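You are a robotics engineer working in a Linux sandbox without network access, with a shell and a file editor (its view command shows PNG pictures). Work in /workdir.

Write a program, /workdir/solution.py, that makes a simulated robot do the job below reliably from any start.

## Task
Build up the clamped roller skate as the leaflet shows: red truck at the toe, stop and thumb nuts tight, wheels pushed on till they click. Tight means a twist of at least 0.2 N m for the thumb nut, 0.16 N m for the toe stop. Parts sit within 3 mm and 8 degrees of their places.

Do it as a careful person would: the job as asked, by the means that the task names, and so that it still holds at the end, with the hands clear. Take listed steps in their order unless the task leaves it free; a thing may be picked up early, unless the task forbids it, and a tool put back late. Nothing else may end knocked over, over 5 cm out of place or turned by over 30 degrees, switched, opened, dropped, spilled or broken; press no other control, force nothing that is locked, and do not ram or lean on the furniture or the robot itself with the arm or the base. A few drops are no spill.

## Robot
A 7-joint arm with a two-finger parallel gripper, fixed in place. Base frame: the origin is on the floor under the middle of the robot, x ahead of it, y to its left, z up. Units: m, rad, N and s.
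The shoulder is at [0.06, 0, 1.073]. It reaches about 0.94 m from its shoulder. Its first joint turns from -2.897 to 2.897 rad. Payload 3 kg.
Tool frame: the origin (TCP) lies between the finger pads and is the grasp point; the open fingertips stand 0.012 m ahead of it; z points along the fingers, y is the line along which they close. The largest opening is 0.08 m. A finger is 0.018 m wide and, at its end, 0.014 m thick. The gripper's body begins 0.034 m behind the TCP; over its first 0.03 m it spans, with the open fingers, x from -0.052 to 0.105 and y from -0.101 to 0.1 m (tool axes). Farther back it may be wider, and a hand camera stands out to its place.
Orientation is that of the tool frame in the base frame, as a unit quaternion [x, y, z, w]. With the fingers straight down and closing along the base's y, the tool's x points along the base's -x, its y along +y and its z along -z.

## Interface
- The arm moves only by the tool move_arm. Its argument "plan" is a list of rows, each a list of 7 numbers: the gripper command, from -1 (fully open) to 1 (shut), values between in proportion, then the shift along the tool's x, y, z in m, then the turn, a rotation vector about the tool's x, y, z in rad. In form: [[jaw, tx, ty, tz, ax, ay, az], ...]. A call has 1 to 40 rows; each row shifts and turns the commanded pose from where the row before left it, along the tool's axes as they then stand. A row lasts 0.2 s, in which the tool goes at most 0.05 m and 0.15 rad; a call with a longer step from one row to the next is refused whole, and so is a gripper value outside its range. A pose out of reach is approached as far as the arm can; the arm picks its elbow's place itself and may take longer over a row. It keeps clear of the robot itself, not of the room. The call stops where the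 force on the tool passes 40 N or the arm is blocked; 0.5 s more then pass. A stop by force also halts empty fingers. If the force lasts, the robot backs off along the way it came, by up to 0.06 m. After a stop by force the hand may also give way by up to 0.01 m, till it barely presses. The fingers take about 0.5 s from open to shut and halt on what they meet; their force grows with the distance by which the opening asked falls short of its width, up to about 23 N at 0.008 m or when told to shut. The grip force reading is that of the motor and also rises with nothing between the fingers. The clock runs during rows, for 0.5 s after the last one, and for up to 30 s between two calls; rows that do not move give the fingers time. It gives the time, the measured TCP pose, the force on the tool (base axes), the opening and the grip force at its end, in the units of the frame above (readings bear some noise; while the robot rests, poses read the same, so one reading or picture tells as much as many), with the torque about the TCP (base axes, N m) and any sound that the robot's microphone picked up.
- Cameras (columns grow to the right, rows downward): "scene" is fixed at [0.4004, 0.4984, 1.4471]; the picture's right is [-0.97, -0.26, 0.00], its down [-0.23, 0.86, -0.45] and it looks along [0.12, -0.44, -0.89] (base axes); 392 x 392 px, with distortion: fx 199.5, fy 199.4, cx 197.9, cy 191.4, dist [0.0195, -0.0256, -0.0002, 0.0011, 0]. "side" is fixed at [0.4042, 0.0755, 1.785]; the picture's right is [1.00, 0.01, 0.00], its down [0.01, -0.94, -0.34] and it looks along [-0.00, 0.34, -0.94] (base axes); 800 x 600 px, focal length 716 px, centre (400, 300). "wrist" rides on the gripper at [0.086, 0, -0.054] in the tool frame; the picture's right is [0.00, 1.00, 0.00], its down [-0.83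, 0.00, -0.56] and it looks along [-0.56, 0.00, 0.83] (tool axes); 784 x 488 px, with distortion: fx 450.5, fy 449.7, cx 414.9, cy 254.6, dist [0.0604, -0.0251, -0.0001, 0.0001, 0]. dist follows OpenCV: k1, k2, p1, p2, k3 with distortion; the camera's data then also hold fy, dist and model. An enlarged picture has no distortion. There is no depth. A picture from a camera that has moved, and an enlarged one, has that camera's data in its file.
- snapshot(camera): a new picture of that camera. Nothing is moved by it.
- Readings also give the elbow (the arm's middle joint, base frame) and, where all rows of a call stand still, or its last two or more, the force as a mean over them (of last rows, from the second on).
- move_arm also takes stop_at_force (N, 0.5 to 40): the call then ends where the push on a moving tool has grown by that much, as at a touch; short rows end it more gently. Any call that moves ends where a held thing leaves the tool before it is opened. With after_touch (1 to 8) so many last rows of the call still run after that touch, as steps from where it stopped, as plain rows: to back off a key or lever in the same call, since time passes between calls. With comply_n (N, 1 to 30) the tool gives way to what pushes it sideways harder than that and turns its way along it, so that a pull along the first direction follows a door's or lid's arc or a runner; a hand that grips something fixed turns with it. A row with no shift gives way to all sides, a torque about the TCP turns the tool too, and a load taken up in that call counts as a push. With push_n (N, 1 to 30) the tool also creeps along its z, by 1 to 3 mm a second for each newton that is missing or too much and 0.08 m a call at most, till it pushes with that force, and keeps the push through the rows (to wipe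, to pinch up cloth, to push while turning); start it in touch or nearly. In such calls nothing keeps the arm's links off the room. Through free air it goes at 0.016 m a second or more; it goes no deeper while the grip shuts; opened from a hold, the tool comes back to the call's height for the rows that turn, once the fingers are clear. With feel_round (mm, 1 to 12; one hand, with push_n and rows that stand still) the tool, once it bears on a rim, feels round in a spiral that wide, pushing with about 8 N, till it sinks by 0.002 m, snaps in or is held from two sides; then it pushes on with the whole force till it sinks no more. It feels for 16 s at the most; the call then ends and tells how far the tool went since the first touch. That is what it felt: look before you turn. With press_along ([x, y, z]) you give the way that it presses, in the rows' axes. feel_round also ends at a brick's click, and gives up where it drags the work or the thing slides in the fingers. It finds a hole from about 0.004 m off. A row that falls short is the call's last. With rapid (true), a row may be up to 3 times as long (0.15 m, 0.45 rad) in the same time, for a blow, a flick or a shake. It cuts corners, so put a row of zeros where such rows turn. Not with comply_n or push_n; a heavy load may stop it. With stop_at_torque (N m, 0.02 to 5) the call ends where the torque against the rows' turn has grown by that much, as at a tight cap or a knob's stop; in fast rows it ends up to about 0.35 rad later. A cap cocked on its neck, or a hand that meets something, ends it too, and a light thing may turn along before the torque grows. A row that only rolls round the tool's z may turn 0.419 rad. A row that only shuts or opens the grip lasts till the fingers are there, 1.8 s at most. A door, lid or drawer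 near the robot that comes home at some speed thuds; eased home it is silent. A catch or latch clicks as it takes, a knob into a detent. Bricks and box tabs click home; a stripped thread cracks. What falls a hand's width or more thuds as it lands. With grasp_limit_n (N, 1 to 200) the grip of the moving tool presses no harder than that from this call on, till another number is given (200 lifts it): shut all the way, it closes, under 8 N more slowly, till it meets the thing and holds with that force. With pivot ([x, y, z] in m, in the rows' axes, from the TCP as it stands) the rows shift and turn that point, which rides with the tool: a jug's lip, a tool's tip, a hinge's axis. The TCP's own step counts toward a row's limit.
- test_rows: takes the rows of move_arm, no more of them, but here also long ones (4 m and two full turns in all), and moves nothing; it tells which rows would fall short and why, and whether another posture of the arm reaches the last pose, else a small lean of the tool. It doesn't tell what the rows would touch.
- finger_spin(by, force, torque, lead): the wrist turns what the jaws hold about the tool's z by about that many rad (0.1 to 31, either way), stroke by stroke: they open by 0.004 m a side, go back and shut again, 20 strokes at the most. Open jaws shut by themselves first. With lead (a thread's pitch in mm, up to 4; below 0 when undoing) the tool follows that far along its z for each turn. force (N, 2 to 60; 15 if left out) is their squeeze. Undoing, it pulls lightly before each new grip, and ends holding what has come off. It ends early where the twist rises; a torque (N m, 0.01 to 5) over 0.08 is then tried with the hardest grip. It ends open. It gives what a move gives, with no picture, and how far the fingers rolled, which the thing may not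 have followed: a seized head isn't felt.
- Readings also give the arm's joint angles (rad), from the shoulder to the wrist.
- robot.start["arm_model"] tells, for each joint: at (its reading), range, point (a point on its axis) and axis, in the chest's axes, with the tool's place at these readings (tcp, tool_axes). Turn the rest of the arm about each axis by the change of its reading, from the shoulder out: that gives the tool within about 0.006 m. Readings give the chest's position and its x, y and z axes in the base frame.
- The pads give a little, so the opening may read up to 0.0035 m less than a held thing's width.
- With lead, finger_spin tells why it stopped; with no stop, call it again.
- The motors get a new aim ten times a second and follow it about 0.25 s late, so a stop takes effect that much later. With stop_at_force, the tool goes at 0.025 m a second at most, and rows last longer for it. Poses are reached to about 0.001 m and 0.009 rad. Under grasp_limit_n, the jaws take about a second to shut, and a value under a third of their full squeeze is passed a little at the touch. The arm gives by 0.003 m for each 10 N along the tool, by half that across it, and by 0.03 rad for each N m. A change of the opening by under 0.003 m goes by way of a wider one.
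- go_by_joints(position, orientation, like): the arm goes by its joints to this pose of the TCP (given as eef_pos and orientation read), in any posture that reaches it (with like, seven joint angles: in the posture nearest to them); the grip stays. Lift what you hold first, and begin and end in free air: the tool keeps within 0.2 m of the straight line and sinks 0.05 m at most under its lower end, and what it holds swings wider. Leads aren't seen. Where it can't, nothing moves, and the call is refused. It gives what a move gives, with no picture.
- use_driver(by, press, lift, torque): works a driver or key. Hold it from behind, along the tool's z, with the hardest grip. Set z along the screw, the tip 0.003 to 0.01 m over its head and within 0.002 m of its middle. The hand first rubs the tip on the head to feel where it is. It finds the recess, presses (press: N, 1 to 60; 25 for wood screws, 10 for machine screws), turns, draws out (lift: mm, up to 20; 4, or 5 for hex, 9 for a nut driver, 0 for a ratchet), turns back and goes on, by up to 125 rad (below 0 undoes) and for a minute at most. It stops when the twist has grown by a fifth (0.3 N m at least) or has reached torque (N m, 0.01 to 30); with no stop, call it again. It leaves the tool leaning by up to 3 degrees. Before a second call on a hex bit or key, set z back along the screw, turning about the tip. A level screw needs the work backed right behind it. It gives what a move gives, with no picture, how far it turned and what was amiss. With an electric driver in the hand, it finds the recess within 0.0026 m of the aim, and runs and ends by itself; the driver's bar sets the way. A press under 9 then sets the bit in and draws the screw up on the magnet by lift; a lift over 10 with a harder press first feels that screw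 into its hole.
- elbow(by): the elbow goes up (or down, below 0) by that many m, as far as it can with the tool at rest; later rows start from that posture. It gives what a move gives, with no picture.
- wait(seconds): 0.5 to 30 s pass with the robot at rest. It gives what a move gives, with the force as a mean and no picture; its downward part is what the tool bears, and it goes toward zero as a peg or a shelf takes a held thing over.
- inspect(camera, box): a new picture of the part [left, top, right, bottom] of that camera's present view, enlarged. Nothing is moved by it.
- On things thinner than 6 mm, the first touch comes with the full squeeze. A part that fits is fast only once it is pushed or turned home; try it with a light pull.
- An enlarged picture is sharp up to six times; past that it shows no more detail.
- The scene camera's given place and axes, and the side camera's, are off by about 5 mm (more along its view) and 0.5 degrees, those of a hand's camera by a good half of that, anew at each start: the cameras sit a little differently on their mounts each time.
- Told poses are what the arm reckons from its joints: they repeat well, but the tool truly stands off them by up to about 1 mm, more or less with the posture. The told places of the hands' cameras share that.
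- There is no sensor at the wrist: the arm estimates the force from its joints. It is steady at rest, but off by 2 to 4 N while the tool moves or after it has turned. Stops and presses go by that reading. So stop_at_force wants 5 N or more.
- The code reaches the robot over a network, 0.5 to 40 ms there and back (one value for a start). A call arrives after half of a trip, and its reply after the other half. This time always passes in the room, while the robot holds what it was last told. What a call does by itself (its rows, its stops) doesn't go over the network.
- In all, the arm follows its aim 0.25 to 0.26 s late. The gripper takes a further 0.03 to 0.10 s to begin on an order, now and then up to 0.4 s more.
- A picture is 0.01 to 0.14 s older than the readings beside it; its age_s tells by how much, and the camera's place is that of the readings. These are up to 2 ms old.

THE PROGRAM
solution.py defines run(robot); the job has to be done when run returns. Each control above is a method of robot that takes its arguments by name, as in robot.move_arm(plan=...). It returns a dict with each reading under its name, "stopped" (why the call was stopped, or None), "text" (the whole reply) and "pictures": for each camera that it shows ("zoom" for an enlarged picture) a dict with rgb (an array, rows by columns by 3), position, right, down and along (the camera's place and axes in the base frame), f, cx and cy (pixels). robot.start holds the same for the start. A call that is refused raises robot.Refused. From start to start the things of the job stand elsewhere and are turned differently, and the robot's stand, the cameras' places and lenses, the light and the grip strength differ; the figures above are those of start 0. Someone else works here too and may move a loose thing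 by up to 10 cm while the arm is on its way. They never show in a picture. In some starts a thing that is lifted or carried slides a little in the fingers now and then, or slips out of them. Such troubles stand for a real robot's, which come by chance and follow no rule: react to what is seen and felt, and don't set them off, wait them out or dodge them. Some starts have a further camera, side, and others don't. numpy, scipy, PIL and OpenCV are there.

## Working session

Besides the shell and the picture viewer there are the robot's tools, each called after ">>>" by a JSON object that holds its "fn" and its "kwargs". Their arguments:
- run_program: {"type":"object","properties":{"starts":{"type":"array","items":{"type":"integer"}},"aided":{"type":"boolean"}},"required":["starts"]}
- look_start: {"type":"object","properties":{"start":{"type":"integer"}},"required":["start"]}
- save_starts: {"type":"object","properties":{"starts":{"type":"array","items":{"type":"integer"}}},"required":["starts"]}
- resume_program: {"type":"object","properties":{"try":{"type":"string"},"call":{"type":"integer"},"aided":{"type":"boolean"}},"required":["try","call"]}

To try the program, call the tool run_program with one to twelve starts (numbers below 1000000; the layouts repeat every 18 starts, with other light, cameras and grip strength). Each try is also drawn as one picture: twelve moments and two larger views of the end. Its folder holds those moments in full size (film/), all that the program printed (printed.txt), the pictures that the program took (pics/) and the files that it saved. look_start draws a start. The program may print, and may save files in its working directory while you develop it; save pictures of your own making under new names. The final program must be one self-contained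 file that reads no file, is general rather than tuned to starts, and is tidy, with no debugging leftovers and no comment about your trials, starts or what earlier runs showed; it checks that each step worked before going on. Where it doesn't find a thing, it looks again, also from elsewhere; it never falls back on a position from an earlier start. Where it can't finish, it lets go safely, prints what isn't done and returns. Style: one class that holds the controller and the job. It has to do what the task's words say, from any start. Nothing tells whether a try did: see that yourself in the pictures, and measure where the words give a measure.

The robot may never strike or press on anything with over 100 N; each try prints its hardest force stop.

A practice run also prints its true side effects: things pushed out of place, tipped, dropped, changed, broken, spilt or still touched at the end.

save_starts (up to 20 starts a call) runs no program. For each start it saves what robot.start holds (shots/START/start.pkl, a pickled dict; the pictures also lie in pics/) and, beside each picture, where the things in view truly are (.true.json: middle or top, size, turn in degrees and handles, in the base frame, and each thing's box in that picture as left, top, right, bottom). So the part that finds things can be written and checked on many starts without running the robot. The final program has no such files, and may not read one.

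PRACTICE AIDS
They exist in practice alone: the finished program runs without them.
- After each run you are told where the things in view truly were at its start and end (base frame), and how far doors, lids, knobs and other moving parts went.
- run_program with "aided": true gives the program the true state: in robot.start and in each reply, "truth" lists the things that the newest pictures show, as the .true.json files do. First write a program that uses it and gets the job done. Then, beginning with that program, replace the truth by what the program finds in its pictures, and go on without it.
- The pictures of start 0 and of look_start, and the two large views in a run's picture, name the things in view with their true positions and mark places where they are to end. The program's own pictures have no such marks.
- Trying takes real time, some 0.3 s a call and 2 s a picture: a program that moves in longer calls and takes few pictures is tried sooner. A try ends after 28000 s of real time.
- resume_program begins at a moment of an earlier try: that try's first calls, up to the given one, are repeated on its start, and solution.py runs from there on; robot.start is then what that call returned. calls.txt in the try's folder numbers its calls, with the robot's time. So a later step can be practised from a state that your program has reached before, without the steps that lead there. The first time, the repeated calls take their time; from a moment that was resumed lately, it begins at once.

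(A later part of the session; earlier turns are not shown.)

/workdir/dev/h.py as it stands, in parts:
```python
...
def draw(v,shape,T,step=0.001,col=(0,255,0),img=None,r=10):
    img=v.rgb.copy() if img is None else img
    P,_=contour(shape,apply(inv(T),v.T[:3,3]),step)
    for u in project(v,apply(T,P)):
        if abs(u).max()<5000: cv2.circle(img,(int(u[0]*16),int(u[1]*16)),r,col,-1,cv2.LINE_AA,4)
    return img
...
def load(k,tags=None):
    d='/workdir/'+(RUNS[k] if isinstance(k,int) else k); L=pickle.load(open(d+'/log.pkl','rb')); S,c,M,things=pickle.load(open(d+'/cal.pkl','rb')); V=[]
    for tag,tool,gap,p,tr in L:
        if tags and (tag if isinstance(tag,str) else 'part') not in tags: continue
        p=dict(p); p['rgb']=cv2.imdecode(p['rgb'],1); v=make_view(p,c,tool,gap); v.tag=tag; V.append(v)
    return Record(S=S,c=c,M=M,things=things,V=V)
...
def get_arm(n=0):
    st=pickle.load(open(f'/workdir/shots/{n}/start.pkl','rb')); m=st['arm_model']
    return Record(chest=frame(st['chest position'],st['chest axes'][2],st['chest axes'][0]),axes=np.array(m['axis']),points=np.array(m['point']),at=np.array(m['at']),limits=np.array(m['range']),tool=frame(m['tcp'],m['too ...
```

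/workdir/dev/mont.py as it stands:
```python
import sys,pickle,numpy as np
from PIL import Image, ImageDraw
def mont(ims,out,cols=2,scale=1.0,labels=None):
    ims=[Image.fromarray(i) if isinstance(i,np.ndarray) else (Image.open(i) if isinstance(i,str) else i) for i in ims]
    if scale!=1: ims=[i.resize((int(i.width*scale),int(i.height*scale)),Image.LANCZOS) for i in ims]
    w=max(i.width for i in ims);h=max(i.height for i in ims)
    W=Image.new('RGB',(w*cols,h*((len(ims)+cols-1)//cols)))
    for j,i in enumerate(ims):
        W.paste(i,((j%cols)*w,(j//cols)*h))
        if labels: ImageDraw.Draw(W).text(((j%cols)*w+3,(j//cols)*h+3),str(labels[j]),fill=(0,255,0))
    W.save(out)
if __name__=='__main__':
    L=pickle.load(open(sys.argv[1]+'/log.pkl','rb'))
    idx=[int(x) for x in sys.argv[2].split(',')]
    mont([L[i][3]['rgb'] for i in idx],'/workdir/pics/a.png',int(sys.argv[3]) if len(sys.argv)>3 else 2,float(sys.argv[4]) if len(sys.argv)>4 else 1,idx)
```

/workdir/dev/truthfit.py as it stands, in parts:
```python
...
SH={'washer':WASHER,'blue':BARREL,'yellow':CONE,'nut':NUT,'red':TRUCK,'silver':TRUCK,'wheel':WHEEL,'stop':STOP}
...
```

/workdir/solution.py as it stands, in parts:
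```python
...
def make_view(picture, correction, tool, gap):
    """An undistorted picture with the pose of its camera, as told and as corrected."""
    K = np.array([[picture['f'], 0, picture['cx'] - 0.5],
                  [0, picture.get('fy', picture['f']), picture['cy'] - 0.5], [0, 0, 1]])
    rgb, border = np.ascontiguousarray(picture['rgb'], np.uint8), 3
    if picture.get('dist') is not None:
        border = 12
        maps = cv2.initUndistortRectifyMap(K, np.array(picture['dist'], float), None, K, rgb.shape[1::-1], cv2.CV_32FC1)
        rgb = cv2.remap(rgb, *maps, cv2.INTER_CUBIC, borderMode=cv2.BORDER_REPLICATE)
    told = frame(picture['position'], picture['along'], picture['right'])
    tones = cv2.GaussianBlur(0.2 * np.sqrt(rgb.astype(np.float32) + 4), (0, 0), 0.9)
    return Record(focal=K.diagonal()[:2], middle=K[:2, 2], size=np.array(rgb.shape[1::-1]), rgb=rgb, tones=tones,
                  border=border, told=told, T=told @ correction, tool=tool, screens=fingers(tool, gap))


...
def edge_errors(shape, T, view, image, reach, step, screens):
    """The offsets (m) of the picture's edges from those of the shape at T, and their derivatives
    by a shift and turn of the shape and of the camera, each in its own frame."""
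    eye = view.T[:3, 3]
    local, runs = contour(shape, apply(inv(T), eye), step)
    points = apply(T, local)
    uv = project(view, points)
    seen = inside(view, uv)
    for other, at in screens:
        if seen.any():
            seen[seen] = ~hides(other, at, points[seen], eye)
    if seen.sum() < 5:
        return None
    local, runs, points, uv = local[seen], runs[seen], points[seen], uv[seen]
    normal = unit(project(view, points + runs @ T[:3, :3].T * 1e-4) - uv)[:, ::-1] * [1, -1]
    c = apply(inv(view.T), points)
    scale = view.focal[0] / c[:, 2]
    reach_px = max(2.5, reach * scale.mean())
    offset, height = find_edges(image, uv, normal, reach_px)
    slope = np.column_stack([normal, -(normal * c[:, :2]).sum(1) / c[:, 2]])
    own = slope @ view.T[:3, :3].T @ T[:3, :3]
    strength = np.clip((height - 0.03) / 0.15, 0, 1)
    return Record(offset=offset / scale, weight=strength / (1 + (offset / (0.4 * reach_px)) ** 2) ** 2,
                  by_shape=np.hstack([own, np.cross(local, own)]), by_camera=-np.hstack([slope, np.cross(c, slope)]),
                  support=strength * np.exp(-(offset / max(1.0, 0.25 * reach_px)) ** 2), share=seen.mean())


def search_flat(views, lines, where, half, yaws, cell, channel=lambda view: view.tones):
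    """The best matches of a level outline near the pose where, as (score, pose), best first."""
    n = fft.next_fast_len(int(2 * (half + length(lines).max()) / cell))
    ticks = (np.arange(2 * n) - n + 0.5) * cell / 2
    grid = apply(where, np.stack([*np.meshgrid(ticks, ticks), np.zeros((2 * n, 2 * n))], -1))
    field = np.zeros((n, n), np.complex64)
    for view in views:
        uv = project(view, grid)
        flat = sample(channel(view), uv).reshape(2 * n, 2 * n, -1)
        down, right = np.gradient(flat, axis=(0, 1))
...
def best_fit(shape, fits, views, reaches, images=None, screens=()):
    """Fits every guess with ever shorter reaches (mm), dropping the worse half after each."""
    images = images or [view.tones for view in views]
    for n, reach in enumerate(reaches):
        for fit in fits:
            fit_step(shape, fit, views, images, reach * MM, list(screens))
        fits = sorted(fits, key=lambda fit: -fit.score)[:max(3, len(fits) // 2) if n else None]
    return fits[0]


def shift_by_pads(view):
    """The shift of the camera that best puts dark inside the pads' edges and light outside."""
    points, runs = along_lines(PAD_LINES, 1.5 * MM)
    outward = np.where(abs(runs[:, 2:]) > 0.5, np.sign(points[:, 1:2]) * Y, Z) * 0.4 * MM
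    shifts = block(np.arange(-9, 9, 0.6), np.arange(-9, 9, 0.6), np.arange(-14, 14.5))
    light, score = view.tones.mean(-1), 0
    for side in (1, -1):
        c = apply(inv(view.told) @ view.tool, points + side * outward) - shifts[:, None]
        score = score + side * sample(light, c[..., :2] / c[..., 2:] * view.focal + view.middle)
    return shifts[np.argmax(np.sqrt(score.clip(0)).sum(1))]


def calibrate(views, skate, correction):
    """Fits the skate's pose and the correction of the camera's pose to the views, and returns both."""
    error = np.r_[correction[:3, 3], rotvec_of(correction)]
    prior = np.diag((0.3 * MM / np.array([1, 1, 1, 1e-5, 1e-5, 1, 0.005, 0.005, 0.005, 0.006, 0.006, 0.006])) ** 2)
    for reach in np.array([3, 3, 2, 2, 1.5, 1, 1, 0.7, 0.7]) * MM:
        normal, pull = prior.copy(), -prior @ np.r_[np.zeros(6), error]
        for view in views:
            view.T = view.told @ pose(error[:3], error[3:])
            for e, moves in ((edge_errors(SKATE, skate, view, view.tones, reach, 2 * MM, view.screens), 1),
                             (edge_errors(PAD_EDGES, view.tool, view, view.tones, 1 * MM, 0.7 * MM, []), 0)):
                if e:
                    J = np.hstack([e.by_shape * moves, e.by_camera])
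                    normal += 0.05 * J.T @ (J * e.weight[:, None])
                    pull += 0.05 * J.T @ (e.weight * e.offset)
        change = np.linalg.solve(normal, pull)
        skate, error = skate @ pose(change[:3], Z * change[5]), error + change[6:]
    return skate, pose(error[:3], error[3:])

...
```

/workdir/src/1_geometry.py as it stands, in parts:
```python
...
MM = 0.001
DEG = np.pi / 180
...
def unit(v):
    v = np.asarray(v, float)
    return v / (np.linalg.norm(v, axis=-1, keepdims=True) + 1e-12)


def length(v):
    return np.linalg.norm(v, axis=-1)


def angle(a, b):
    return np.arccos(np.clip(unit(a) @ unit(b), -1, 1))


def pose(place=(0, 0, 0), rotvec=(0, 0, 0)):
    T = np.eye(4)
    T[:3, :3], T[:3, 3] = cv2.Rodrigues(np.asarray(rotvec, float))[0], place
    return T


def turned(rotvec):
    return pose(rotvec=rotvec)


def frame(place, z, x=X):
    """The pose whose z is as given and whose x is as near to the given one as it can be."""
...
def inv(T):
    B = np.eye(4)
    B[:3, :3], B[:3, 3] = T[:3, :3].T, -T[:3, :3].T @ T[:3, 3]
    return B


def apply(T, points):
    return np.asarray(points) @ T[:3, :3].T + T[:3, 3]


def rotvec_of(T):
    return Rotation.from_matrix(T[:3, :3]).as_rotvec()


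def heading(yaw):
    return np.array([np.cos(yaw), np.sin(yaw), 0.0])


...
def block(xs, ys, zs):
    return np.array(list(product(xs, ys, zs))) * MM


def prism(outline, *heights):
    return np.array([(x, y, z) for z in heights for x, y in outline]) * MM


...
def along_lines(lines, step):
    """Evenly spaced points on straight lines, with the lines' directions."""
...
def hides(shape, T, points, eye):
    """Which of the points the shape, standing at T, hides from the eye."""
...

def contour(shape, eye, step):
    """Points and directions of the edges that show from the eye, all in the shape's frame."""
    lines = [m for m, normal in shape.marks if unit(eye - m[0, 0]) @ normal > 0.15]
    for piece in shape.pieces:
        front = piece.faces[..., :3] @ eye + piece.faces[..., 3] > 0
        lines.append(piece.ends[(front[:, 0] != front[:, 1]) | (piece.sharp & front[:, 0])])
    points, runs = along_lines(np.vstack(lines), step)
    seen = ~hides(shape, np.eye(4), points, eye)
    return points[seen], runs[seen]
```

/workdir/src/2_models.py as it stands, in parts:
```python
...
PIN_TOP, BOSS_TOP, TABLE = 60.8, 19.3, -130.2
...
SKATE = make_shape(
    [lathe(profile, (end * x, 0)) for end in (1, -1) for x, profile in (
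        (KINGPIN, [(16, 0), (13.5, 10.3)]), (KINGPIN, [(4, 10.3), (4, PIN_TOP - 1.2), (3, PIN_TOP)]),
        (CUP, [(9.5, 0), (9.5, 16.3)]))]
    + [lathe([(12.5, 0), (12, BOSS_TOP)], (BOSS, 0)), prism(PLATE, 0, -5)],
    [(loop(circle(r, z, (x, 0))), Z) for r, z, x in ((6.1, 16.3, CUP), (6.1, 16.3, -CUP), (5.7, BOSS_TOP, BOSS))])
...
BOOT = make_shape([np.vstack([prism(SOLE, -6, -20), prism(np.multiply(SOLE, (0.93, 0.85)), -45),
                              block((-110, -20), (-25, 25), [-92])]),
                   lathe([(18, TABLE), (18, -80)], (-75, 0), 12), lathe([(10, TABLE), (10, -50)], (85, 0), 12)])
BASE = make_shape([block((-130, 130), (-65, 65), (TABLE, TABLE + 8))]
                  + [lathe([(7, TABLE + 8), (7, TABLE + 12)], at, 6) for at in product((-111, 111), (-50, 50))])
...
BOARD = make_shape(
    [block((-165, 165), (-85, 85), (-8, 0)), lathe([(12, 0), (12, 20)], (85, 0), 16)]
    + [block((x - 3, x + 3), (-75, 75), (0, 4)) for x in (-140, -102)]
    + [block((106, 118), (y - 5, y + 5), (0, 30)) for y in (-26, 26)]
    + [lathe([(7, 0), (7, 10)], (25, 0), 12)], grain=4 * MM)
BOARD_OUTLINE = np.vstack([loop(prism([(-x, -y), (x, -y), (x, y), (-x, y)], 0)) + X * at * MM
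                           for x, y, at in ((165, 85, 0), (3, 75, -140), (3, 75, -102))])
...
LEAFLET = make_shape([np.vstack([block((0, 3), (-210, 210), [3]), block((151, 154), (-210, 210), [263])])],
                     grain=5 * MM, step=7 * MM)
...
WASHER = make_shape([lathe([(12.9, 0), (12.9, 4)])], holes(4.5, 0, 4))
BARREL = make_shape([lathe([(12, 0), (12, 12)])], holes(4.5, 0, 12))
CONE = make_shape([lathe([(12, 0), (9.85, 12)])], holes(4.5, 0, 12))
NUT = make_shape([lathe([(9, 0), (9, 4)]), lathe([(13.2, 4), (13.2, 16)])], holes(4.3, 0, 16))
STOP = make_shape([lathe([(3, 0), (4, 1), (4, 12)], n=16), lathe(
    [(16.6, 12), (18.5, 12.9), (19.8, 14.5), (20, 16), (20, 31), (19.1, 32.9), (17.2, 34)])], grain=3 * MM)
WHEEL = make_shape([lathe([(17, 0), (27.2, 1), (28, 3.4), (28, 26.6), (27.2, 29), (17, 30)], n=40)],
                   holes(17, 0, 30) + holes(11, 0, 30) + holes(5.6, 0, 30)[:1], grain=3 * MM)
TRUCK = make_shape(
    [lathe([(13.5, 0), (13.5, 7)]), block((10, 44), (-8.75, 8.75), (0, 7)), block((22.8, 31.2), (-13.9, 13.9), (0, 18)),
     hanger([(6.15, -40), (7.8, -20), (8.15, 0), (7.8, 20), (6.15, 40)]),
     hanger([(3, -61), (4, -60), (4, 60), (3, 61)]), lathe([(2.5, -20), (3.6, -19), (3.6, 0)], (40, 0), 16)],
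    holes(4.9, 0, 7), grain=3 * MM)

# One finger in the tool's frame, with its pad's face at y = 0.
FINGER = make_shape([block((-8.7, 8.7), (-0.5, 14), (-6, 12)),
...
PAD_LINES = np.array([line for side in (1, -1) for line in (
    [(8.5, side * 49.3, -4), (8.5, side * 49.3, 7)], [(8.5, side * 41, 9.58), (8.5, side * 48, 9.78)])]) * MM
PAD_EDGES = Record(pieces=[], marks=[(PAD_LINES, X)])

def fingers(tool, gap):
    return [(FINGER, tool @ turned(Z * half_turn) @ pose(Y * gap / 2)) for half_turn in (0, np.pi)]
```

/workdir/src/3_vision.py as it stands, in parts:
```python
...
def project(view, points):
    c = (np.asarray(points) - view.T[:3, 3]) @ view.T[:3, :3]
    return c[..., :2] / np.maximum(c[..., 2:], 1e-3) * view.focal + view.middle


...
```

View /workdir/pics/a.png

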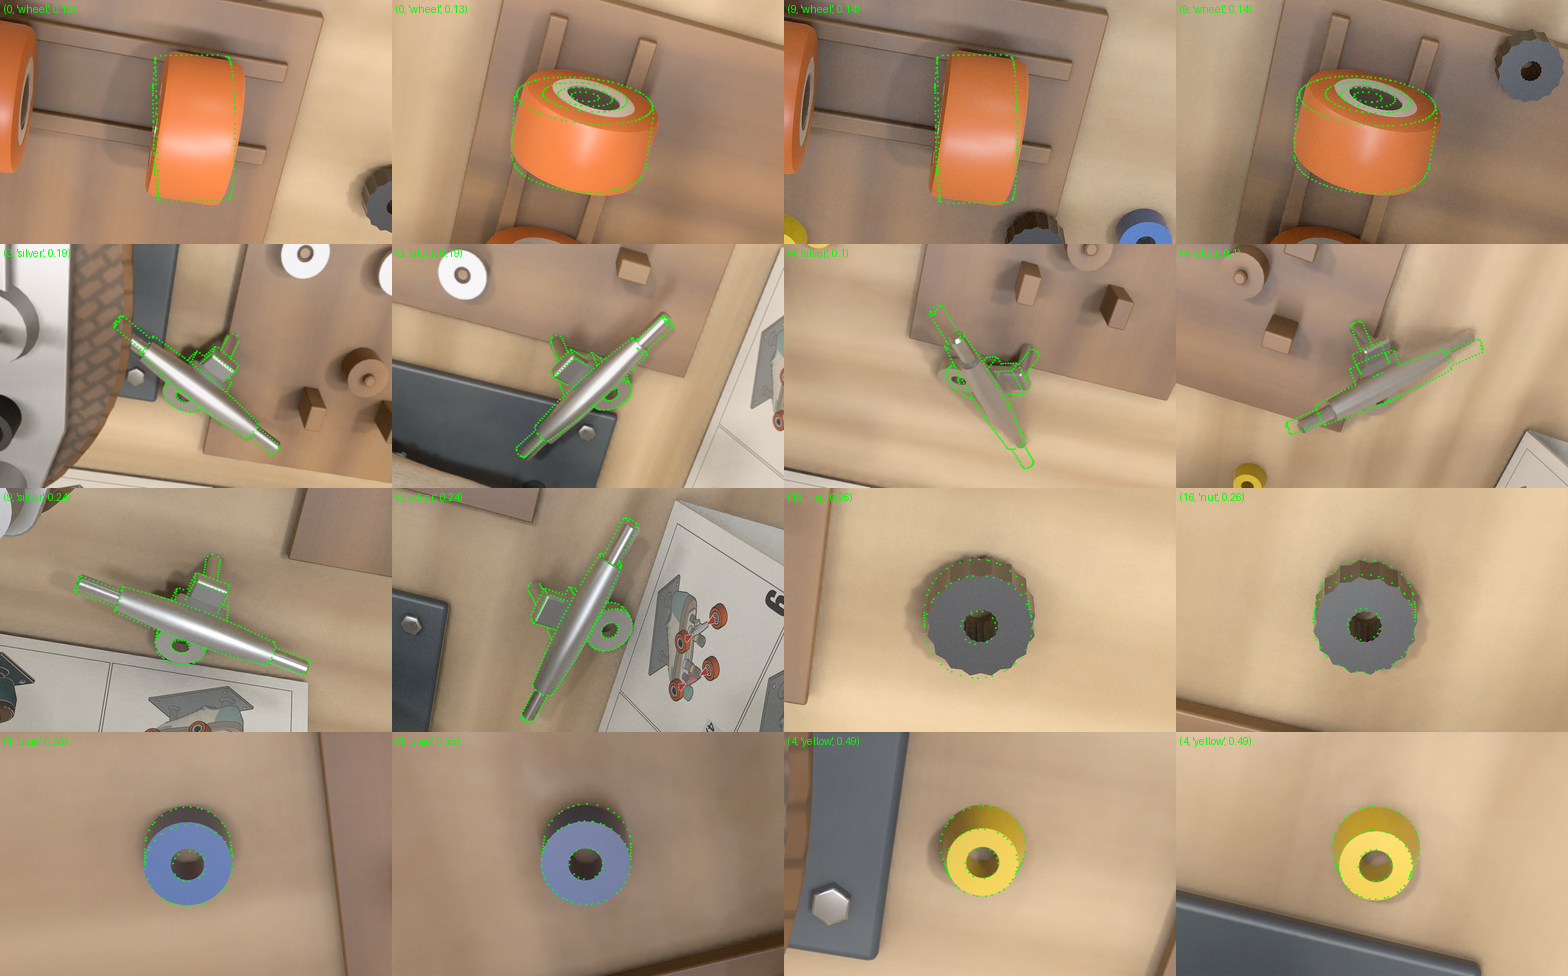

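```bash
cd /workdir; cat > dev/t11.py <<'EOF'
from truthfit import *
G=pickle.load(open('dev/truth.pkl','rb'))
def sil(v,sh,T):
    m=np.zeros(v.rgb.shape[:2],np.uint8)
    for p in sh.pieces:
        W=apply(T,p.corners)
        if apply(inv(v.T),W)[:,2].min()>.02: cv2.fillConvexPoly(m,cv2.convexHull(np.rint(project(v,W)).astype(np.int32)),1)
    return m
data={}
for k in range(18):
    D=load(k,['survey']); allp=np.vstack([v.rgb[20:380:4,20:-20:4].reshape(-1,3) for v in D.V]).astype(float)
    ch=np.log(allp+10); c=ch-ch.mean(1,keepdims=True); med=np.median(c,0); near=length(c-med)<.06; wood=np.median(allp[near],0)
    print(k,wood,(wood/wood[1]).round(2),round(near.mean(),2),end=' | ')
    gain=np.array([165,128,90])/wood
    for v in D.V:
        im=cv2.GaussianBlur(v.rgb.astype(np.float32),(0,0),1)*gain; hid=sil(v,BOOT,D.S)|sil(v,SKATE,D.S); hid[380:]=1; rest=1-cv2.dilate(hid,np.ones((9,9)))
        for kd,T,sc,t in G[k]:
            m=sil(v,SH[kd],T); rest&=1-cv2.dilate(m,np.ones((7,7)))
            m=cv2.erode(m,np.ones((4,4)))&(1-hid)
            data.setdefault(kd,[]).append(im[m>0])
        b=sil(v,BASE,D.S); data.setdefault('base',[]).append(im[(cv2.erode(b,np.ones((5,5)))&rest)>0][::20])
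        area=np.zeros_like(rest); cv2.fillConvexPoly(area,np.rint(project(v,apply(D.S,prism([(-190,-380),(150,-380),(150,380),(-190,380)],-130)))).astype(np.int32),1)
        if apply(inv(v.T)@D.S,prism([(-190,-380),(150,-380),(150,380),(-190,380)],-130))[:,2].min()>.02: data.setdefault('wood',[]).append(im[(area&rest&(1-cv2.dilate(b,np.ones((9,9)))))>0][::20])
data={k:np.vstack(v) for k,v in data.items()}; pickle.dump(data,open('dev/col.pkl','wb'))
ims=[];lab=[]
for kd,P in data.items():
    s=P.sum(1)+40; u=(P[:,0]-P[:,2])/s; w=(2*P[:,1]-P[:,0]-P[:,2])/s; L=P.mean(1)
    for a,b,ra,rb in((u,w,(-.5,.8),(-.8,.5)),(u,L,(-.5,.8),(0,325))):
        H=np.histogram2d(b,a,(195,195),(rb,ra))[0][::-1]; im=np.dstack([255*np.log1p(H)/np.log1p(H.max())]*3).astype(np.uint8)
        for j in range(0,195,15): im[:,j,0]=np.maximum(im[:,j,0],150 if j==75 else 60); im[j,:,0]=np.maximum(im[j,:,0],150 if j==75 else 60)
        ims.append(im); lab.append(kd)
mont(ims,'pics/a.png',6,1.4,lab)
EOF
python3 dev/t11.py
```

```text
0 [164. 130.  92.] [1.26 1.   0.71] 0.48 | 1 [160. 126.  94.] [1.27 1.   0.75] 0.46 | 2 [175. 153. 116.] [1.14 1.   0.76] 0.46 | 3 [170. 137.  99.] [1.24 1.   0.72] 0.41 | 4 [187. 152. 112.] [1.23 1.   0.74] 0.47 | 5 [216. 179. 131.] [1.21 1.   0.73] 0.42 | 6 [159. 125.  87.] [1.27 1.   0.7 ] 0.46 | 7 [175. 140.  99.] [1.25 1.   0.71] 0.48 | 8 [172. 142.  97.] [1.21 1.   0.68] 0.46 | 9 [139. 115.  86.] [1.21 1.   0.75] 0.45 | 10 [178. 148. 106.] [1.2  1.   0.72] 0.47 | 11 [178. 143. 101.] [1.24 1.   0.71] 0.47 | 12 [136. 110.  79.] [1.24 1.   0.72] 0.45 | 13 [141. 116.  87.] [1.22 1.   0.75] 0.46 | 14 [175. 134. 100.] [1.31 1.   0.75] 0.47 | 15 [140. 116.  90.] [1.21 1.   0.78] 0.43 | 16 [192. 157. 111.] [1.22 1.   0.71] 0.44 | 17 [137. 108.  75.] [1.27 1.   0.69] 0.42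 | 
```

View /workdir/pics/a.png

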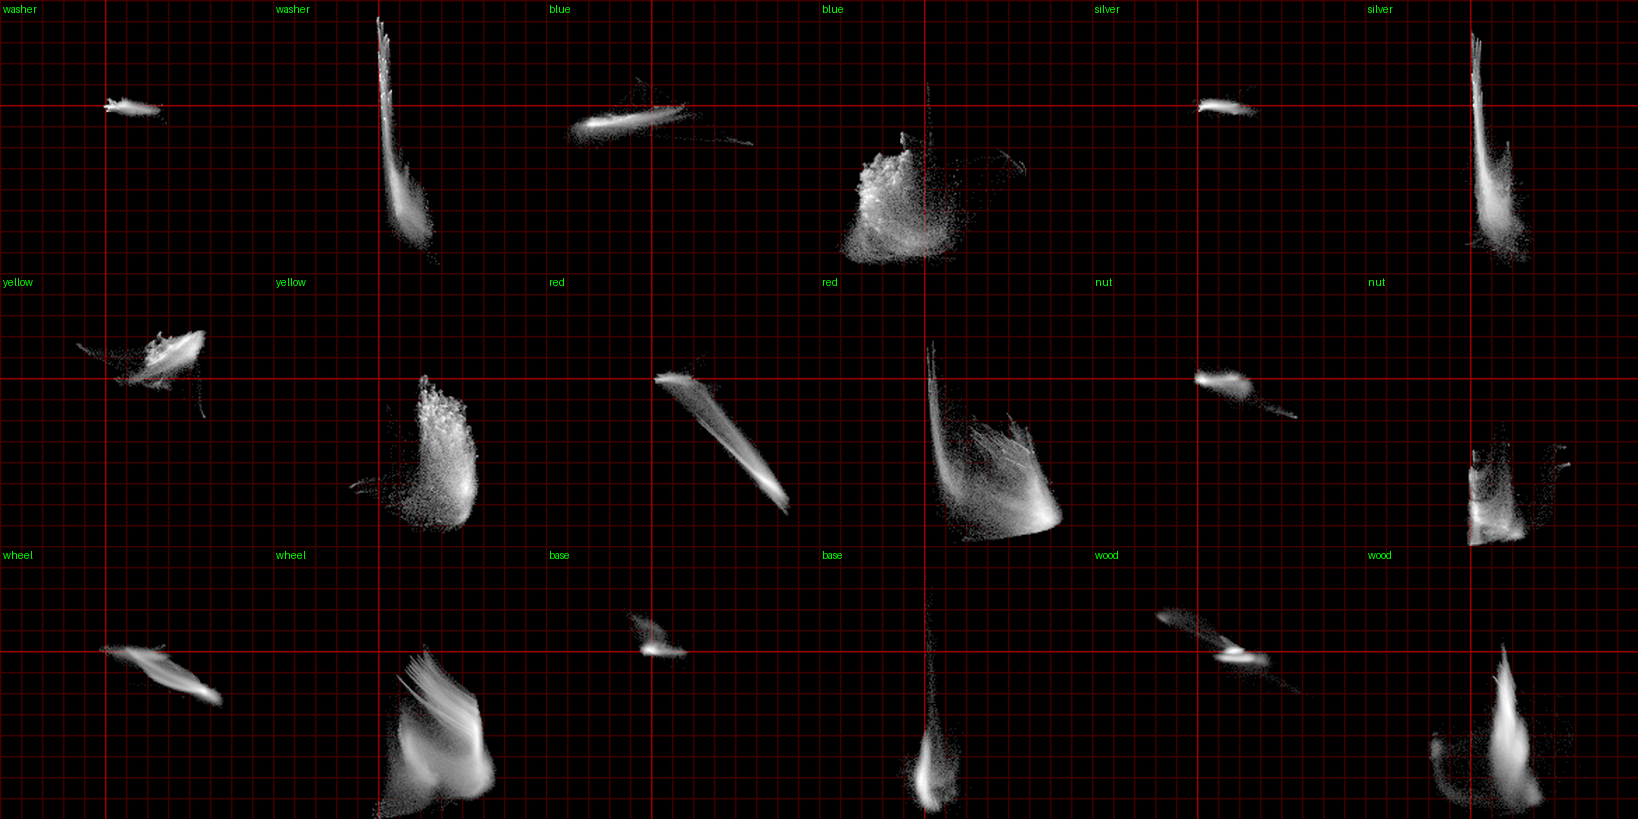

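```bash
cd /workdir; cat > src/3_vision.py <<'EOF'

# --------------------------------------------------------------------------------------- pictures

def make_view(picture, correction, tool, gap):
    """An undistorted picture with the pose of its camera, as told and as corrected."""
    K = np.array([[picture['f'], 0, picture['cx'] - 0.5],
                  [0, picture.get('fy', picture['f']), picture['cy'] - 0.5], [0, 0, 1]])
    rgb, border = np.ascontiguousarray(picture['rgb'], np.uint8), 3
    if picture.get('dist') is not None:
        maps = cv2.initUndistortRectifyMap(K, np.array(picture['dist'], float), None, K, rgb.shape[1::-1], cv2.CV_32FC1)
        rgb, border = cv2.remap(rgb, *maps, cv2.INTER_CUBIC, borderMode=cv2.BORDER_REPLICATE), 12
    told = frame(picture['position'], picture['along'], picture['right'])
    return Record(focal=K.diagonal()[:2], middle=K[:2, 2], size=np.array(rgb.shape[1::-1]), rgb=rgb, blurs={},
                  border=border, told=told, T=told @ correction, tool=tool, screens=fingers(tool, gap))


def project(view, points):
    c = (np.asarray(points) - view.T[:3, 3]) @ view.T[:3, :3]
    return c[..., :2] / np.maximum(c[..., 2:], 1e-3) * view.focal + view.middle


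def inside(view, uv):
    return ((uv > view.border) & (uv < view.size - 1 - view.border)).all(-1)


def sample(image, uv):
    uv = uv.astype(np.float32)
    return cv2.remap(image, uv[..., 0], uv[..., 1], cv2.INTER_LINEAR, borderMode=cv2.BORDER_REPLICATE)


def blur(image, sigma):
    return cv2.GaussianBlur(image.astype(np.float32), (0, 0), sigma)


def split_colours(rgb):
    """Brightness, red against blue, and green against both."""
    r, g, b = np.moveaxis(rgb, -1, 0)
    return (r + g + b) / 3, (r - b) / (r + g + b + 40), (2 * g - r - b) / (r + g + b + 40)


def tones(view, level=0):
    """The picture that edges are sought in, each level blurred twice as much as the one before."""
    if level not in view.blurs:
        light, warm, green = split_colours(blur(view.rgb, 0.9 * 2 ** level))
        view.blurs[level] = np.dstack([0.3 * np.sqrt(light + 4), 3 * warm, 2 * green])
    return view.blurs[level]


def silhouette(view, things):
    """Where the things, as (shape, pose), cover the picture."""
    mask = np.zeros(view.size[::-1], np.uint8)
    for shape, T in things:
        for piece in shape.pieces:
            points = apply(T, piece.corners if piece.radius < 0.1 else shape.skin)
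            points = points[apply(inv(view.T), points)[:, 2] > 0.02]
            if len(points):
                cv2.fillConvexPoly(mask, cv2.convexHull(np.rint(project(view, points)).astype(np.int32)), 1)
    return mask


def ramp(x, zero, one):
    return np.clip((x - zero) / (one - zero), 0, 1)


def white_balance(views):
    """The gains that bring the commonest colour, the bench's wood, to a set tone."""
    pixels = np.vstack([view.rgb[::4, ::4].reshape(-1, 3) for view in views]).astype(np.float32)
    hues = np.column_stack(split_colours(pixels)[1:])
    return np.float32([165, 128, 90]) / np.median(pixels[length(hues - np.median(hues, 0)) < 0.03], 0)


def likeness(view, colour, gains):
    """How much each pixel looks like the colour, from 0 to 1."""
    light, warm, green = split_colours(blur(view.rgb, max(0.9, view.focal[0] / 1200)) * gains)
    if colour == 'blue':
        return ramp(warm, 0.02, -0.06) * ramp(green, 0, -0.04)
    if colour == 'teal':
        return ramp(warm, 0.04, -0.04) * ramp(green, 0.03, 0.07)
    if colour == 'yellow':
        return ramp(warm, 0.12, 0.2) * ramp(green, 0.03, 0.07)
    if colour == 'orange':
        return ramp(warm, 0.25, 0.32) * ramp(green, -0.06, -0.1) * ramp(green + 0.6 * warm, -0.03, 0.03)
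    if colour == 'red':
        return ramp(green, -0.08, -0.14) * ramp(green + 0.6 * warm, 0.03, -0.03)
    plain = ramp(abs(green), 0.06, 0.03) * ramp(warm, -0.06, -0.02)
    if colour == 'black':
        return plain * ramp(light + 300 * warm, 125, 95) * ramp(warm, 0.24, 0.18)
    return plain * ramp(warm + light / 4000, 0.21, 0.14) * ramp(light, 35, 60)


# ---------------------------------------------------------------------------------- fitting shapes

def find_edges(view, uv, normal, reach):
    """How far along each normal the likeliest step in the picture lies (px), and how high it is."""
    level = int(np.clip(np.log2(reach / 4), 0, 3))
    s, gap = np.linspace(-1, 1, 21) * reach, 1.2 * 2 ** level
    line, across = uv[:, None] + normal[:, None] * s[:, None], normal[:, None] * gap
    image = tones(view, level)
    g = length(sample(image, line + across) - sample(image, line - across))
    peak = (g[:, 1:-1] >= g[:, :-2]) & (g[:, 1:-1] >= g[:, 2:])
    k = np.argmax(peak * np.sqrt(g[:, 1:-1]) * np.exp(-0.7 * (s[1:-1] / reach) ** 2), 1) + 1
    i = np.arange(len(uv))
    a, b, c = g[i, k - 1], g[i, k], g[i, k + 1]
    fine = np.clip(0.5 * (a - c) / np.minimum(a - 2 * b + c, -1e-6), -0.5, 0.5)
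    return s[k] + fine * (s[1] - s[0]), b * peak[i, k - 1]


def edge_errors(shape, T, view, reach, screens):
    """The offsets (m) of the picture's edges from those of the shape at T, and their derivatives
    by a shift and turn of the shape and of the camera, each in its own frame."""
    eye = view.T[:3, 3]
    local, runs = contour(shape, apply(inv(T), eye))
    points = apply(T, local)
    uv = project(view, points)
    seen = inside(view, uv)
    for other, at in screens:
        if seen.any():
            seen[seen] = ~hides(other, at, points[seen], eye)
    if seen.sum() < 5:
        return None
    local, runs, points, uv = local[seen], runs[seen], points[seen], uv[seen]
    normal = unit(project(view, points + runs @ T[:3, :3].T * 1e-4) - uv)[:, ::-1] * [1, -1]
    c = apply(inv(view.T), points)
    scale = view.focal[0] / c[:, 2]
    reach_px = max(2.5, reach * scale.mean())
    offset, height = find_edges(view, uv, normal, reach_px)
    slope = np.column_stack([normal, -(normal * c[:, :2]).sum(1) / c[:, 2]])
    own = slope @ view.T[:3, :3].T @ T[:3, :3]
    strength, spread = ramp(height, 0.04, 0.22), 0.7 if reach > 2.5 * MM else 0.4
    return Record(offset=offset / scale, weight=strength / (1 + (offset / (spread * reach_px)) ** 2) ** 2,
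                  by_shape=np.hstack([own, cross(local, own)]), by_camera=-np.hstack([slope, cross(c, slope)]),
                  support=strength * np.exp(-(offset / max(1.0, 0.3 * reach_px)) ** 2))


def guess(T, shifts, turns, axes=np.eye(4), about=(0, 0, 0)):
    """A pose to start a fit from, with how far it may be off along (mm) and round (degrees) the axes."""
    own, sway = T[:3, :3].T @ axes[:3, :3], np.zeros((6, 6))
    sway[:3, :3], sway[3:, 3:] = own * np.multiply(shifts, MM), own * np.multiply(turns, DEG)
    sway[:3, 3:] = np.cross(about, sway[3:, 3:].T).T
    return Record(T=T, sway=sway, moved=np.zeros(6), score=0.0, merit=0.0)


def fit_step(shape, fit, views, reach, screens):
    """Scores a fit by the edges that the pictures bear out, and moves it toward them within its sway."""
    normal, pull, support = np.eye(6), -fit.moved, [np.zeros(5)]
    for view, hiding in zip(views, screens):
        e = edge_errors(shape, fit.T, view, reach, hiding)
        if e:
            J = e.by_shape @ fit.sway
            weight = e.weight / (2 * (0.2 * MM + reach / 6) ** 2)
            normal, pull = normal + J.T @ (J * weight[:, None]), pull + J.T @ (weight * e.offset)
            support.append(e.support)
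    change, support = np.linalg.solve(normal, pull), np.concatenate(support)
    step = fit.sway @ change
    fit.T, fit.moved = fit.T @ pose(step[:3], step[3:]), fit.moved + change
    fit.score, fit.merit = support.mean(), (support - 0.25).sum()


def best_fit(shape, fits, views, reaches, screens=()):
    """Fits every guess with ever shorter reaches (mm), dropping the worse half after each."""
    around = apply(fits[0].T, shape.centre) + block(*[(-1, 0, 1)] * 3) / MM * (shape.radius + 10 * MM)
    screens = [[s for s in [*view.screens, *screens] if may_hide(*s, around, view.T[:3, 3])] for view in views]
    for n, reach in enumerate(reaches):
        for fit in fits:
            fit_step(shape, fit, views, reach * MM, screens)
        fits = sorted(fits, key=lambda fit: -fit.merit)[:max(3, len(fits) // 2) if n else None]
    return fits[0]


def search_flat(views, lines, where, half, yaws, cell):
    """The best matches of a level outline near the pose where, as (score, pose), best first."""
    n = fft.next_fast_len(int(2 * (half + length(lines).max()) / cell))
    ticks = (np.arange(2 * n) - n + 0.5) * cell / 2
    grid = apply(where, np.stack([*np.meshgrid(ticks, ticks), np.zeros((2 * n, 2 * n))], -1))
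    field = np.zeros((n, n), np.complex64)
    for view in views:
        uv = project(view, grid)
        down, right = np.gradient(sample(tones(view), uv), axis=(0, 1))
        edge = ((right + 1j * down) ** 2).sum(-1) * inside(view, uv)
        edge /= abs(edge) + 0.003
        field += cv2.resize(blur(np.dstack([edge.real, edge.imag]), 1.5), (n, n), interpolation=cv2.INTER_AREA) @ [1, 1j]
    spectrum, (points, runs) = fft.fft2(field), along_lines(lines, cell / 2)
    points, runs = points[:, :2] @ [1, 1j], runs[:, :2] @ [1, 1j]
    spots = ticks[::2] + cell / 4
    best, best_yaw = np.full((n, n), -1.0), np.zeros((n, n))
    for yaw in yaws:
        at, kernel = points * np.exp(1j * yaw) / cell, np.zeros((n, n), np.complex64)
        np.add.at(kernel, (np.rint(at.imag).astype(int), np.rint(at.real).astype(int)), -(runs * np.exp(1j * yaw)) ** 2)
        score = fft.ifft2(spectrum * fft.fft2(kernel).conj()).real / len(points) / len(views)
        best_yaw[score > best] = yaw
        best = np.maximum(best, score)
    best[np.maximum.outer(abs(spots), abs(spots)) > half] = -1
    return [where @ pose([spots[c], spots[r], 0], Z * best_yaw[r, c]) for r, c in peaks(best, 5, -1)]


def peaks(field, apart, least):
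    """The rows and columns of the field's local maxima above least, highest first."""
    rows, cols = np.nonzero((field == cv2.dilate(field, np.ones((apart, apart)))) & (field > least))
    return [(rows[k], cols[k]) for k in np.argsort(-field[rows, cols])[:40]]


def shift_by_pads(view):
    """The shift of the camera that best puts dark inside the pads' edges and light outside."""
    points, runs = along_lines(PAD_LINES, 1.5 * MM)
    outward = np.where(abs(runs[:, 2:]) > 0.5, np.sign(points[:, 1:2]) * Y, Z) * 0.4 * MM
    shifts = block(np.arange(-9, 9, 0.6), np.arange(-9, 9, 0.6), np.arange(-14, 14.5))
    light, score = tones(view)[..., 0].copy(), 0
    for side in (1, -1):
        c = apply(inv(view.told) @ view.tool, points + side * outward) - shifts[:, None]
        score = score + side * sample(light, c[..., :2] / c[..., 2:] * view.focal + view.middle)
    return shifts[np.argmax(np.sqrt(score.clip(0)).sum(1))]


def calibrate(views, skate, correction):
    """Fits the skate's pose and the correction of the camera's pose to the views, and returns both."""
    error = np.r_[correction[:3, 3], rotvec_of(correction)]
    prior = np.diag((0.3 * MM / np.array([1, 1, 1, 1e-5, 1e-5, 1, 0.005, 0.005, 0.005, 0.006, 0.006, 0.006])) ** 2)
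    for reach in np.array([3, 3, 2, 2, 1.5, 1, 1, 0.7, 0.7]) * MM:
        normal, pull = prior.copy(), -prior @ np.r_[np.zeros(6), error]
        for view in views:
            view.T = view.told @ pose(error[:3], error[3:])
            for e, moves in ((edge_errors(SKATE, skate, view, reach, view.screens), 1),
                             (edge_errors(PAD_EDGES, view.tool, view, reach / 2, []), 0)):
                if e:
                    J = np.hstack([e.by_shape * moves, e.by_camera])
                    normal += 0.05 * J.T @ (J * e.weight[:, None])
                    pull += 0.05 * J.T @ (e.weight * e.offset)
        change = np.linalg.solve(normal, pull)
        skate, error = skate @ pose(change[:3], Z * change[5]), error + change[6:]
    return skate, pose(error[:3], error[3:])


# ------------------------------------------------------------------------------ finding loose parts

def spots_of(views, masks, plane, radius):
    """Places on the plane where most pictures show a patch of about that radius in their masks.
    A mask is NaN where its picture tells nothing."""
    cell = 3
    grid = apply(plane, block(np.arange(-240, 360, cell), np.arange(-570, 570, cell), [0])).reshape(200, -1, 3)
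    votes, count = 0, 0.5
    for view, mask in zip(views, masks):
        uv = project(view, grid)
        flat = np.where(inside(view, uv), sample(mask, uv), np.nan)
        votes, count = votes + np.nan_to_num(flat), count + ~np.isnan(flat)
    share, sigma = votes / count, radius / MM / cell / 2
    field = blur(share, sigma) - 0.8 * blur(share, 3 * sigma)
    return [(field[k], grid[k]) for k in peaks(field, int(3 * sigma) | 1, 0.04)]


def resting_poses(shape, centre):
    """The ways in which a round part may lie or lean, with its middle at centre."""
    tilts = [(0, 1), (180, 1), (35, 6), (145, 6), (90, 12)]
    return [pose(centre, heading(2 * np.pi * k / n) * tilt * DEG) @ pose(-shape.centre)
            for tilt, n in tilts for k in range(n)]


def poses_in_masks(shape, centre, views, masks, floor):
    """Poses near centre that keep the shape inside all the masks, found by random climbing."""
    dice = np.random.default_rng(0)
    points = dice.permutation(shape.skin)[:70] - shape.centre
    masks = [blur(np.nan_to_num(mask, nan=0.3), 1.5 * MM * view.focal[0] / length(centre - view.T[:3, 3]))
             for view, mask in zip(views, masks)]
    places, turns = centre + dice.normal(0, 8 * MM, (3000, 3)), Rotation.random(3000, dice)
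    for keep, size in ((400, 5), (300, 4), (200, 3), (120, 2.5), (80, 2), (60, 1.5), (40, 1), (24, 0)):
        cloud = (points @ turns.as_matrix().transpose(0, 2, 1) + places[:, None])
        score = sum(sample(mask, project(view, cloud)).mean(1) for view, mask in zip(views, masks)) / len(views)
        score = (score - 20 * (floor - cloud[..., 2].min(1)).clip(0)).reshape(-1, 10)
        best = np.arange(len(score)) * 10 + score.argmax(1)
        best = best[np.argsort(-score.max(1))[:keep]].repeat(10)
        jolt = dice.normal(0, size, (len(best), 6)) * (np.arange(len(best)) % 10 > 0)[:, None]
        places, turns = places[best] + jolt[:, :3] * MM * 0.6, Rotation.from_rotvec(jolt[:, 3:] * 2.5 * DEG) * turns[best]
    return [pose(place, turn) @ pose(-shape.centre) for place, turn in zip(places[::10], turns.as_rotvec()[::10])]


def fit_part(kind, centre, views, masks, screens, floor, known=()):
    """The best pose of a part near centre. Its score also tells how well the colour agrees."""
    shape = kind.shape
    if shape is TRUCK:
        poses = poses_in_masks(shape, centre, views, masks, floor)
        axle = pose(np.array([27, 0, 18]) * MM)
        poses += [T @ axle @ turned(Y * roll * DEG) @ turned(Z * end) @ inv(axle)
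                  for T in poses[:1] for roll in range(0, 360, 30) for end in (0, np.pi)]
    else:
        poses = resting_poses(shape, centre)
    fit = best_fit(shape, [guess(T, 8, 20, about=shape.centre) for T in [*poses, *known]], views,
                   [7, 5, 4, 3, 2.5, 2, 1.5, 1.5], screens)
    colour = np.concatenate([mask[silhouette(view, [(shape, fit.T)]) > 0] for view, mask in zip(views, masks)])
    fit.colour = np.nansum(colour) / (np.isfinite(colour).sum() + 1)
    return fit

EOF
python3 - <<'EOF'
s=open('src/1_geometry.py').read()
s=s.replace("def contour(shape, eye, step):","def contour(shape, eye):").replace("along_lines(np.vstack(lines), step)","along_lines(np.vstack(lines), shape.grain)")
s=s.replace('''def angle(a, b):''','''def cross(a, b):
    return a[..., [1, 2, 0]] * b[..., [2, 0, 1]] - a[..., [2, 0, 1]] * b[..., [1, 2, 0]]


def angle(a, b):''')
s=s.replace('''def length(v):
    return np.linalg.norm(v, axis=-1)''','''def length(v):
    return np.sqrt(np.einsum('...i,...i', v, v))''')
s=s.replace("v / (np.linalg.norm(v, axis=-1, keepdims=True) + 1e-12)","v / (length(v)[..., None] + 1e-12)")
s=s.replace('''def contour(''','''def may_hide(shape, T, points, eye):
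    """Whether the shape at T comes near the lines of sight to the points."""
    rays, skin = unit(points - eye), apply(T, shape.skin[::1 + len(shape.skin) // 400]) - eye
    middle = unit(rays.mean(0))
    return ((unit(skin) @ middle > (rays @ middle).min()) & (length(skin) < length(points - eye).max())).any()


def contour(''')
open('src/1_geometry.py','w').write(s)
s=open('src/2_models.py').read()
s=s.replace("Record(pieces=[], marks=[(PAD_LINES, X)])","Record(pieces=[], marks=[(PAD_LINES, X)], grain=0.7 * MM)")
s=s.replace('''# One finger''','''KINDS = {name: Record(name=name, shape=shape, colour=colour, count=count) for name, shape, colour, count in (
    ('wheel', WHEEL, 'orange', 4), ('toe stop', STOP, 'teal', 1), ('red truck', TRUCK, 'red', 1),
    ('blue cushion', BARREL, 'blue', 2), ('yellow cushion', CONE, 'yellow', 2), ('thumb nut', NUT, 'black', 2),
    ('washer', WASHER, 'metal', 4), ('silver truck', TRUCK, 'metal', 1))}

# One finger''')
open('src/2_models.py','w').write(s)
s=open('dev/h.py').read()
s=s.replace("P,_=contour(shape,apply(inv(T),v.T[:3,3]),step)","sh=Record(**{**vars(shape),'grain':step}); P,_=contour(sh,apply(inv(T),v.T[:3,3]))")
open('dev/h.py','w').write(s)
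EOF
cat > dev/furn.py <<'EOF'
from h import *
def furniture(V,S):
    out=[]; scr=[(BOOT,S),(SKATE,S)]
    for side in (1,-1):
        hits=search_flat(V,BOARD_OUTLINE,S@pose(np.array([0,side*205,TABLE+8])*MM),.08,np.arange(-30,31,1.5)*DEG,2.5*MM)
        out.append(best_fit(BOARD,[guess(T,(5,5,.3),(.01,.01,2)) for T in hits[:3]],V,[5,3,2,2],scr))
    foot=np.array([[(0,-210,0),(0,210,0)]])*MM
    hits=search_flat(V,foot,S@pose(np.array([230,0,TABLE+3])*MM),.1,np.arange(-20,21,1.)*DEG,2.5*MM)
    gs=[guess(T@pose([0,y*MM,-3*MM]),(5,20,.5),(.01,.01,2)) for T in hits[:3] for y in range(-60,61,20)]
    out.append(best_fit(LEAFLET,gs,V,[15,10,6,4,3,2],scr))
    return out
if __name__=='__main__':
    F={}
    for k in range(18):
        D=load(k,['survey']); t=time.time(); o=furniture(D.V,D.S); F[k]=[f.T for f in o]
        print(k,[((apply(inv(D.S),f.T[:3,3])*1000).round().tolist(),round(rotvec_of(inv(D.S)@f.T)[2]/DEG),round(float(f.score),2)) for f in o],round(time.time()-t,1))
    pickle.dump(F,open('dev/furn.pkl','wb'))
EOF
timeout 500 python3 dev/furn.py
```

```text
0 [([-1.0, 205.0, -123.0], 0, 0.46), ([15.0, -204.0, -123.0], -15, 0.45), ([238.0, 77.0, -129.0], -4, 0.79)] 2.7
1 [([-1.0, 205.0, -122.0], 0, 0.48), ([-1.0, -205.0, -122.0], 0, 0.46), ([246.0, 73.0, -128.0], -4, 0.76)] 2.2
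2 [([7.0, 232.0, -122.0], 9, 0.49), ([3.0, -220.0, -123.0], -5, 0.53), ([247.0, 30.0, -128.0], -1, 0.81)] 2.2
3 [([-4.0, 186.0, -123.0], 0, 0.45), ([-6.0, -198.0, -123.0], -2, 0.44), ([191.0, -23.0, -128.0], 1, 0.74)] 2.2
4 [([-13.0, 242.0, -121.0], -4, 0.48), ([-17.0, -218.0, -123.0], 7, 0.46), ([250.0, -32.0, -127.0], -4, 0.78)] 2.2
5 [([9.0, 230.0, -122.0], 4, 0.48), ([1.0, -196.0, -122.0], 1, 0.49), ([199.0, 121.0, -127.0], 0, 0.84)] 2.2
6 [([-12.0, 217.0, -122.0], 15, 0.47), ([29.0, -204.0, -123.0], -5, 0.42), ([231.0, -17.0, -128.0], 0, 0.74)] 2.2
7 [([6.0, 224.0, -123.0], 6, 0.51), ([-2.0, -224.0, -123.0], 6, 0.46), ([257.0, -33.0, -129.0], 1, 0.71)] 2.2
8 [([-9.0, 203.0, -122.0], -7, 0.46), ([-1.0, -205.0, -123.0], 0, 0.46), ([240.0, 56.0, -128.0], 2, 0.7)] 2.2
9 [([-1.0, 205.0, -122.0], 0, 0.5), ([-28.0, -192.0, -122.0], -4, 0.49), ([232.0, -60.0, -128.0], 0, 0.7)] 2.2
10 [([-13.0, 251.0, -122.0], -4, 0.5), ([-14.0, -242.0, -122.0], 4, 0.52), ([252.0, -68.0, -128.0], -1, 0.88)] 2.2
11 [([27.0, 250.0, -122.0], 3, 0.45), ([-1.0, -205.0, -123.0], 0, 0.48), ([269.0, -51.0, -129.0], -1, 0.77)] 2.2
12 [([-21.0, 211.0, -122.0], -1, 0.44), ([-9.0, -185.0, -122.0], 3, 0.51), ([237.0, 99.0, -128.0], 2, 0.87)] 2.2
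13 [([34.0, 189.0, -122.0], 5, 0.5), ([-13.0, -196.0, -122.0], 0, 0.52), ([253.0, -21.0, -128.0], -5, 0.88)] 2.1
14 [([13.0, 245.0, -122.0], 3, 0.47), ([-9.0, -200.0, -122.0], 0, 0.5), ([234.0, 33.0, -128.0], -2, 0.77)] 2.2
15 [([19.0, 213.0, -122.0], 3, 0.52), ([-16.0, -195.0, -122.0], -3, 0.51), ([231.0, -42.0, -128.0], -1, 0.84)] 2.2
16 [([-1.0, 205.0, -122.0], 0, 0.5), ([-24.0, -193.0, -123.0], 0, 0.51), ([222.0, -18.0, -128.0], -5, 0.85)] 2.2
17 [([-21.0, 195.0, -122.0], -3, 0.49), ([-0.0, -205.0, -122.0], 0, 0.51), ([227.0, 10.0, -127.0], -7, 0.81)] 2.2
```

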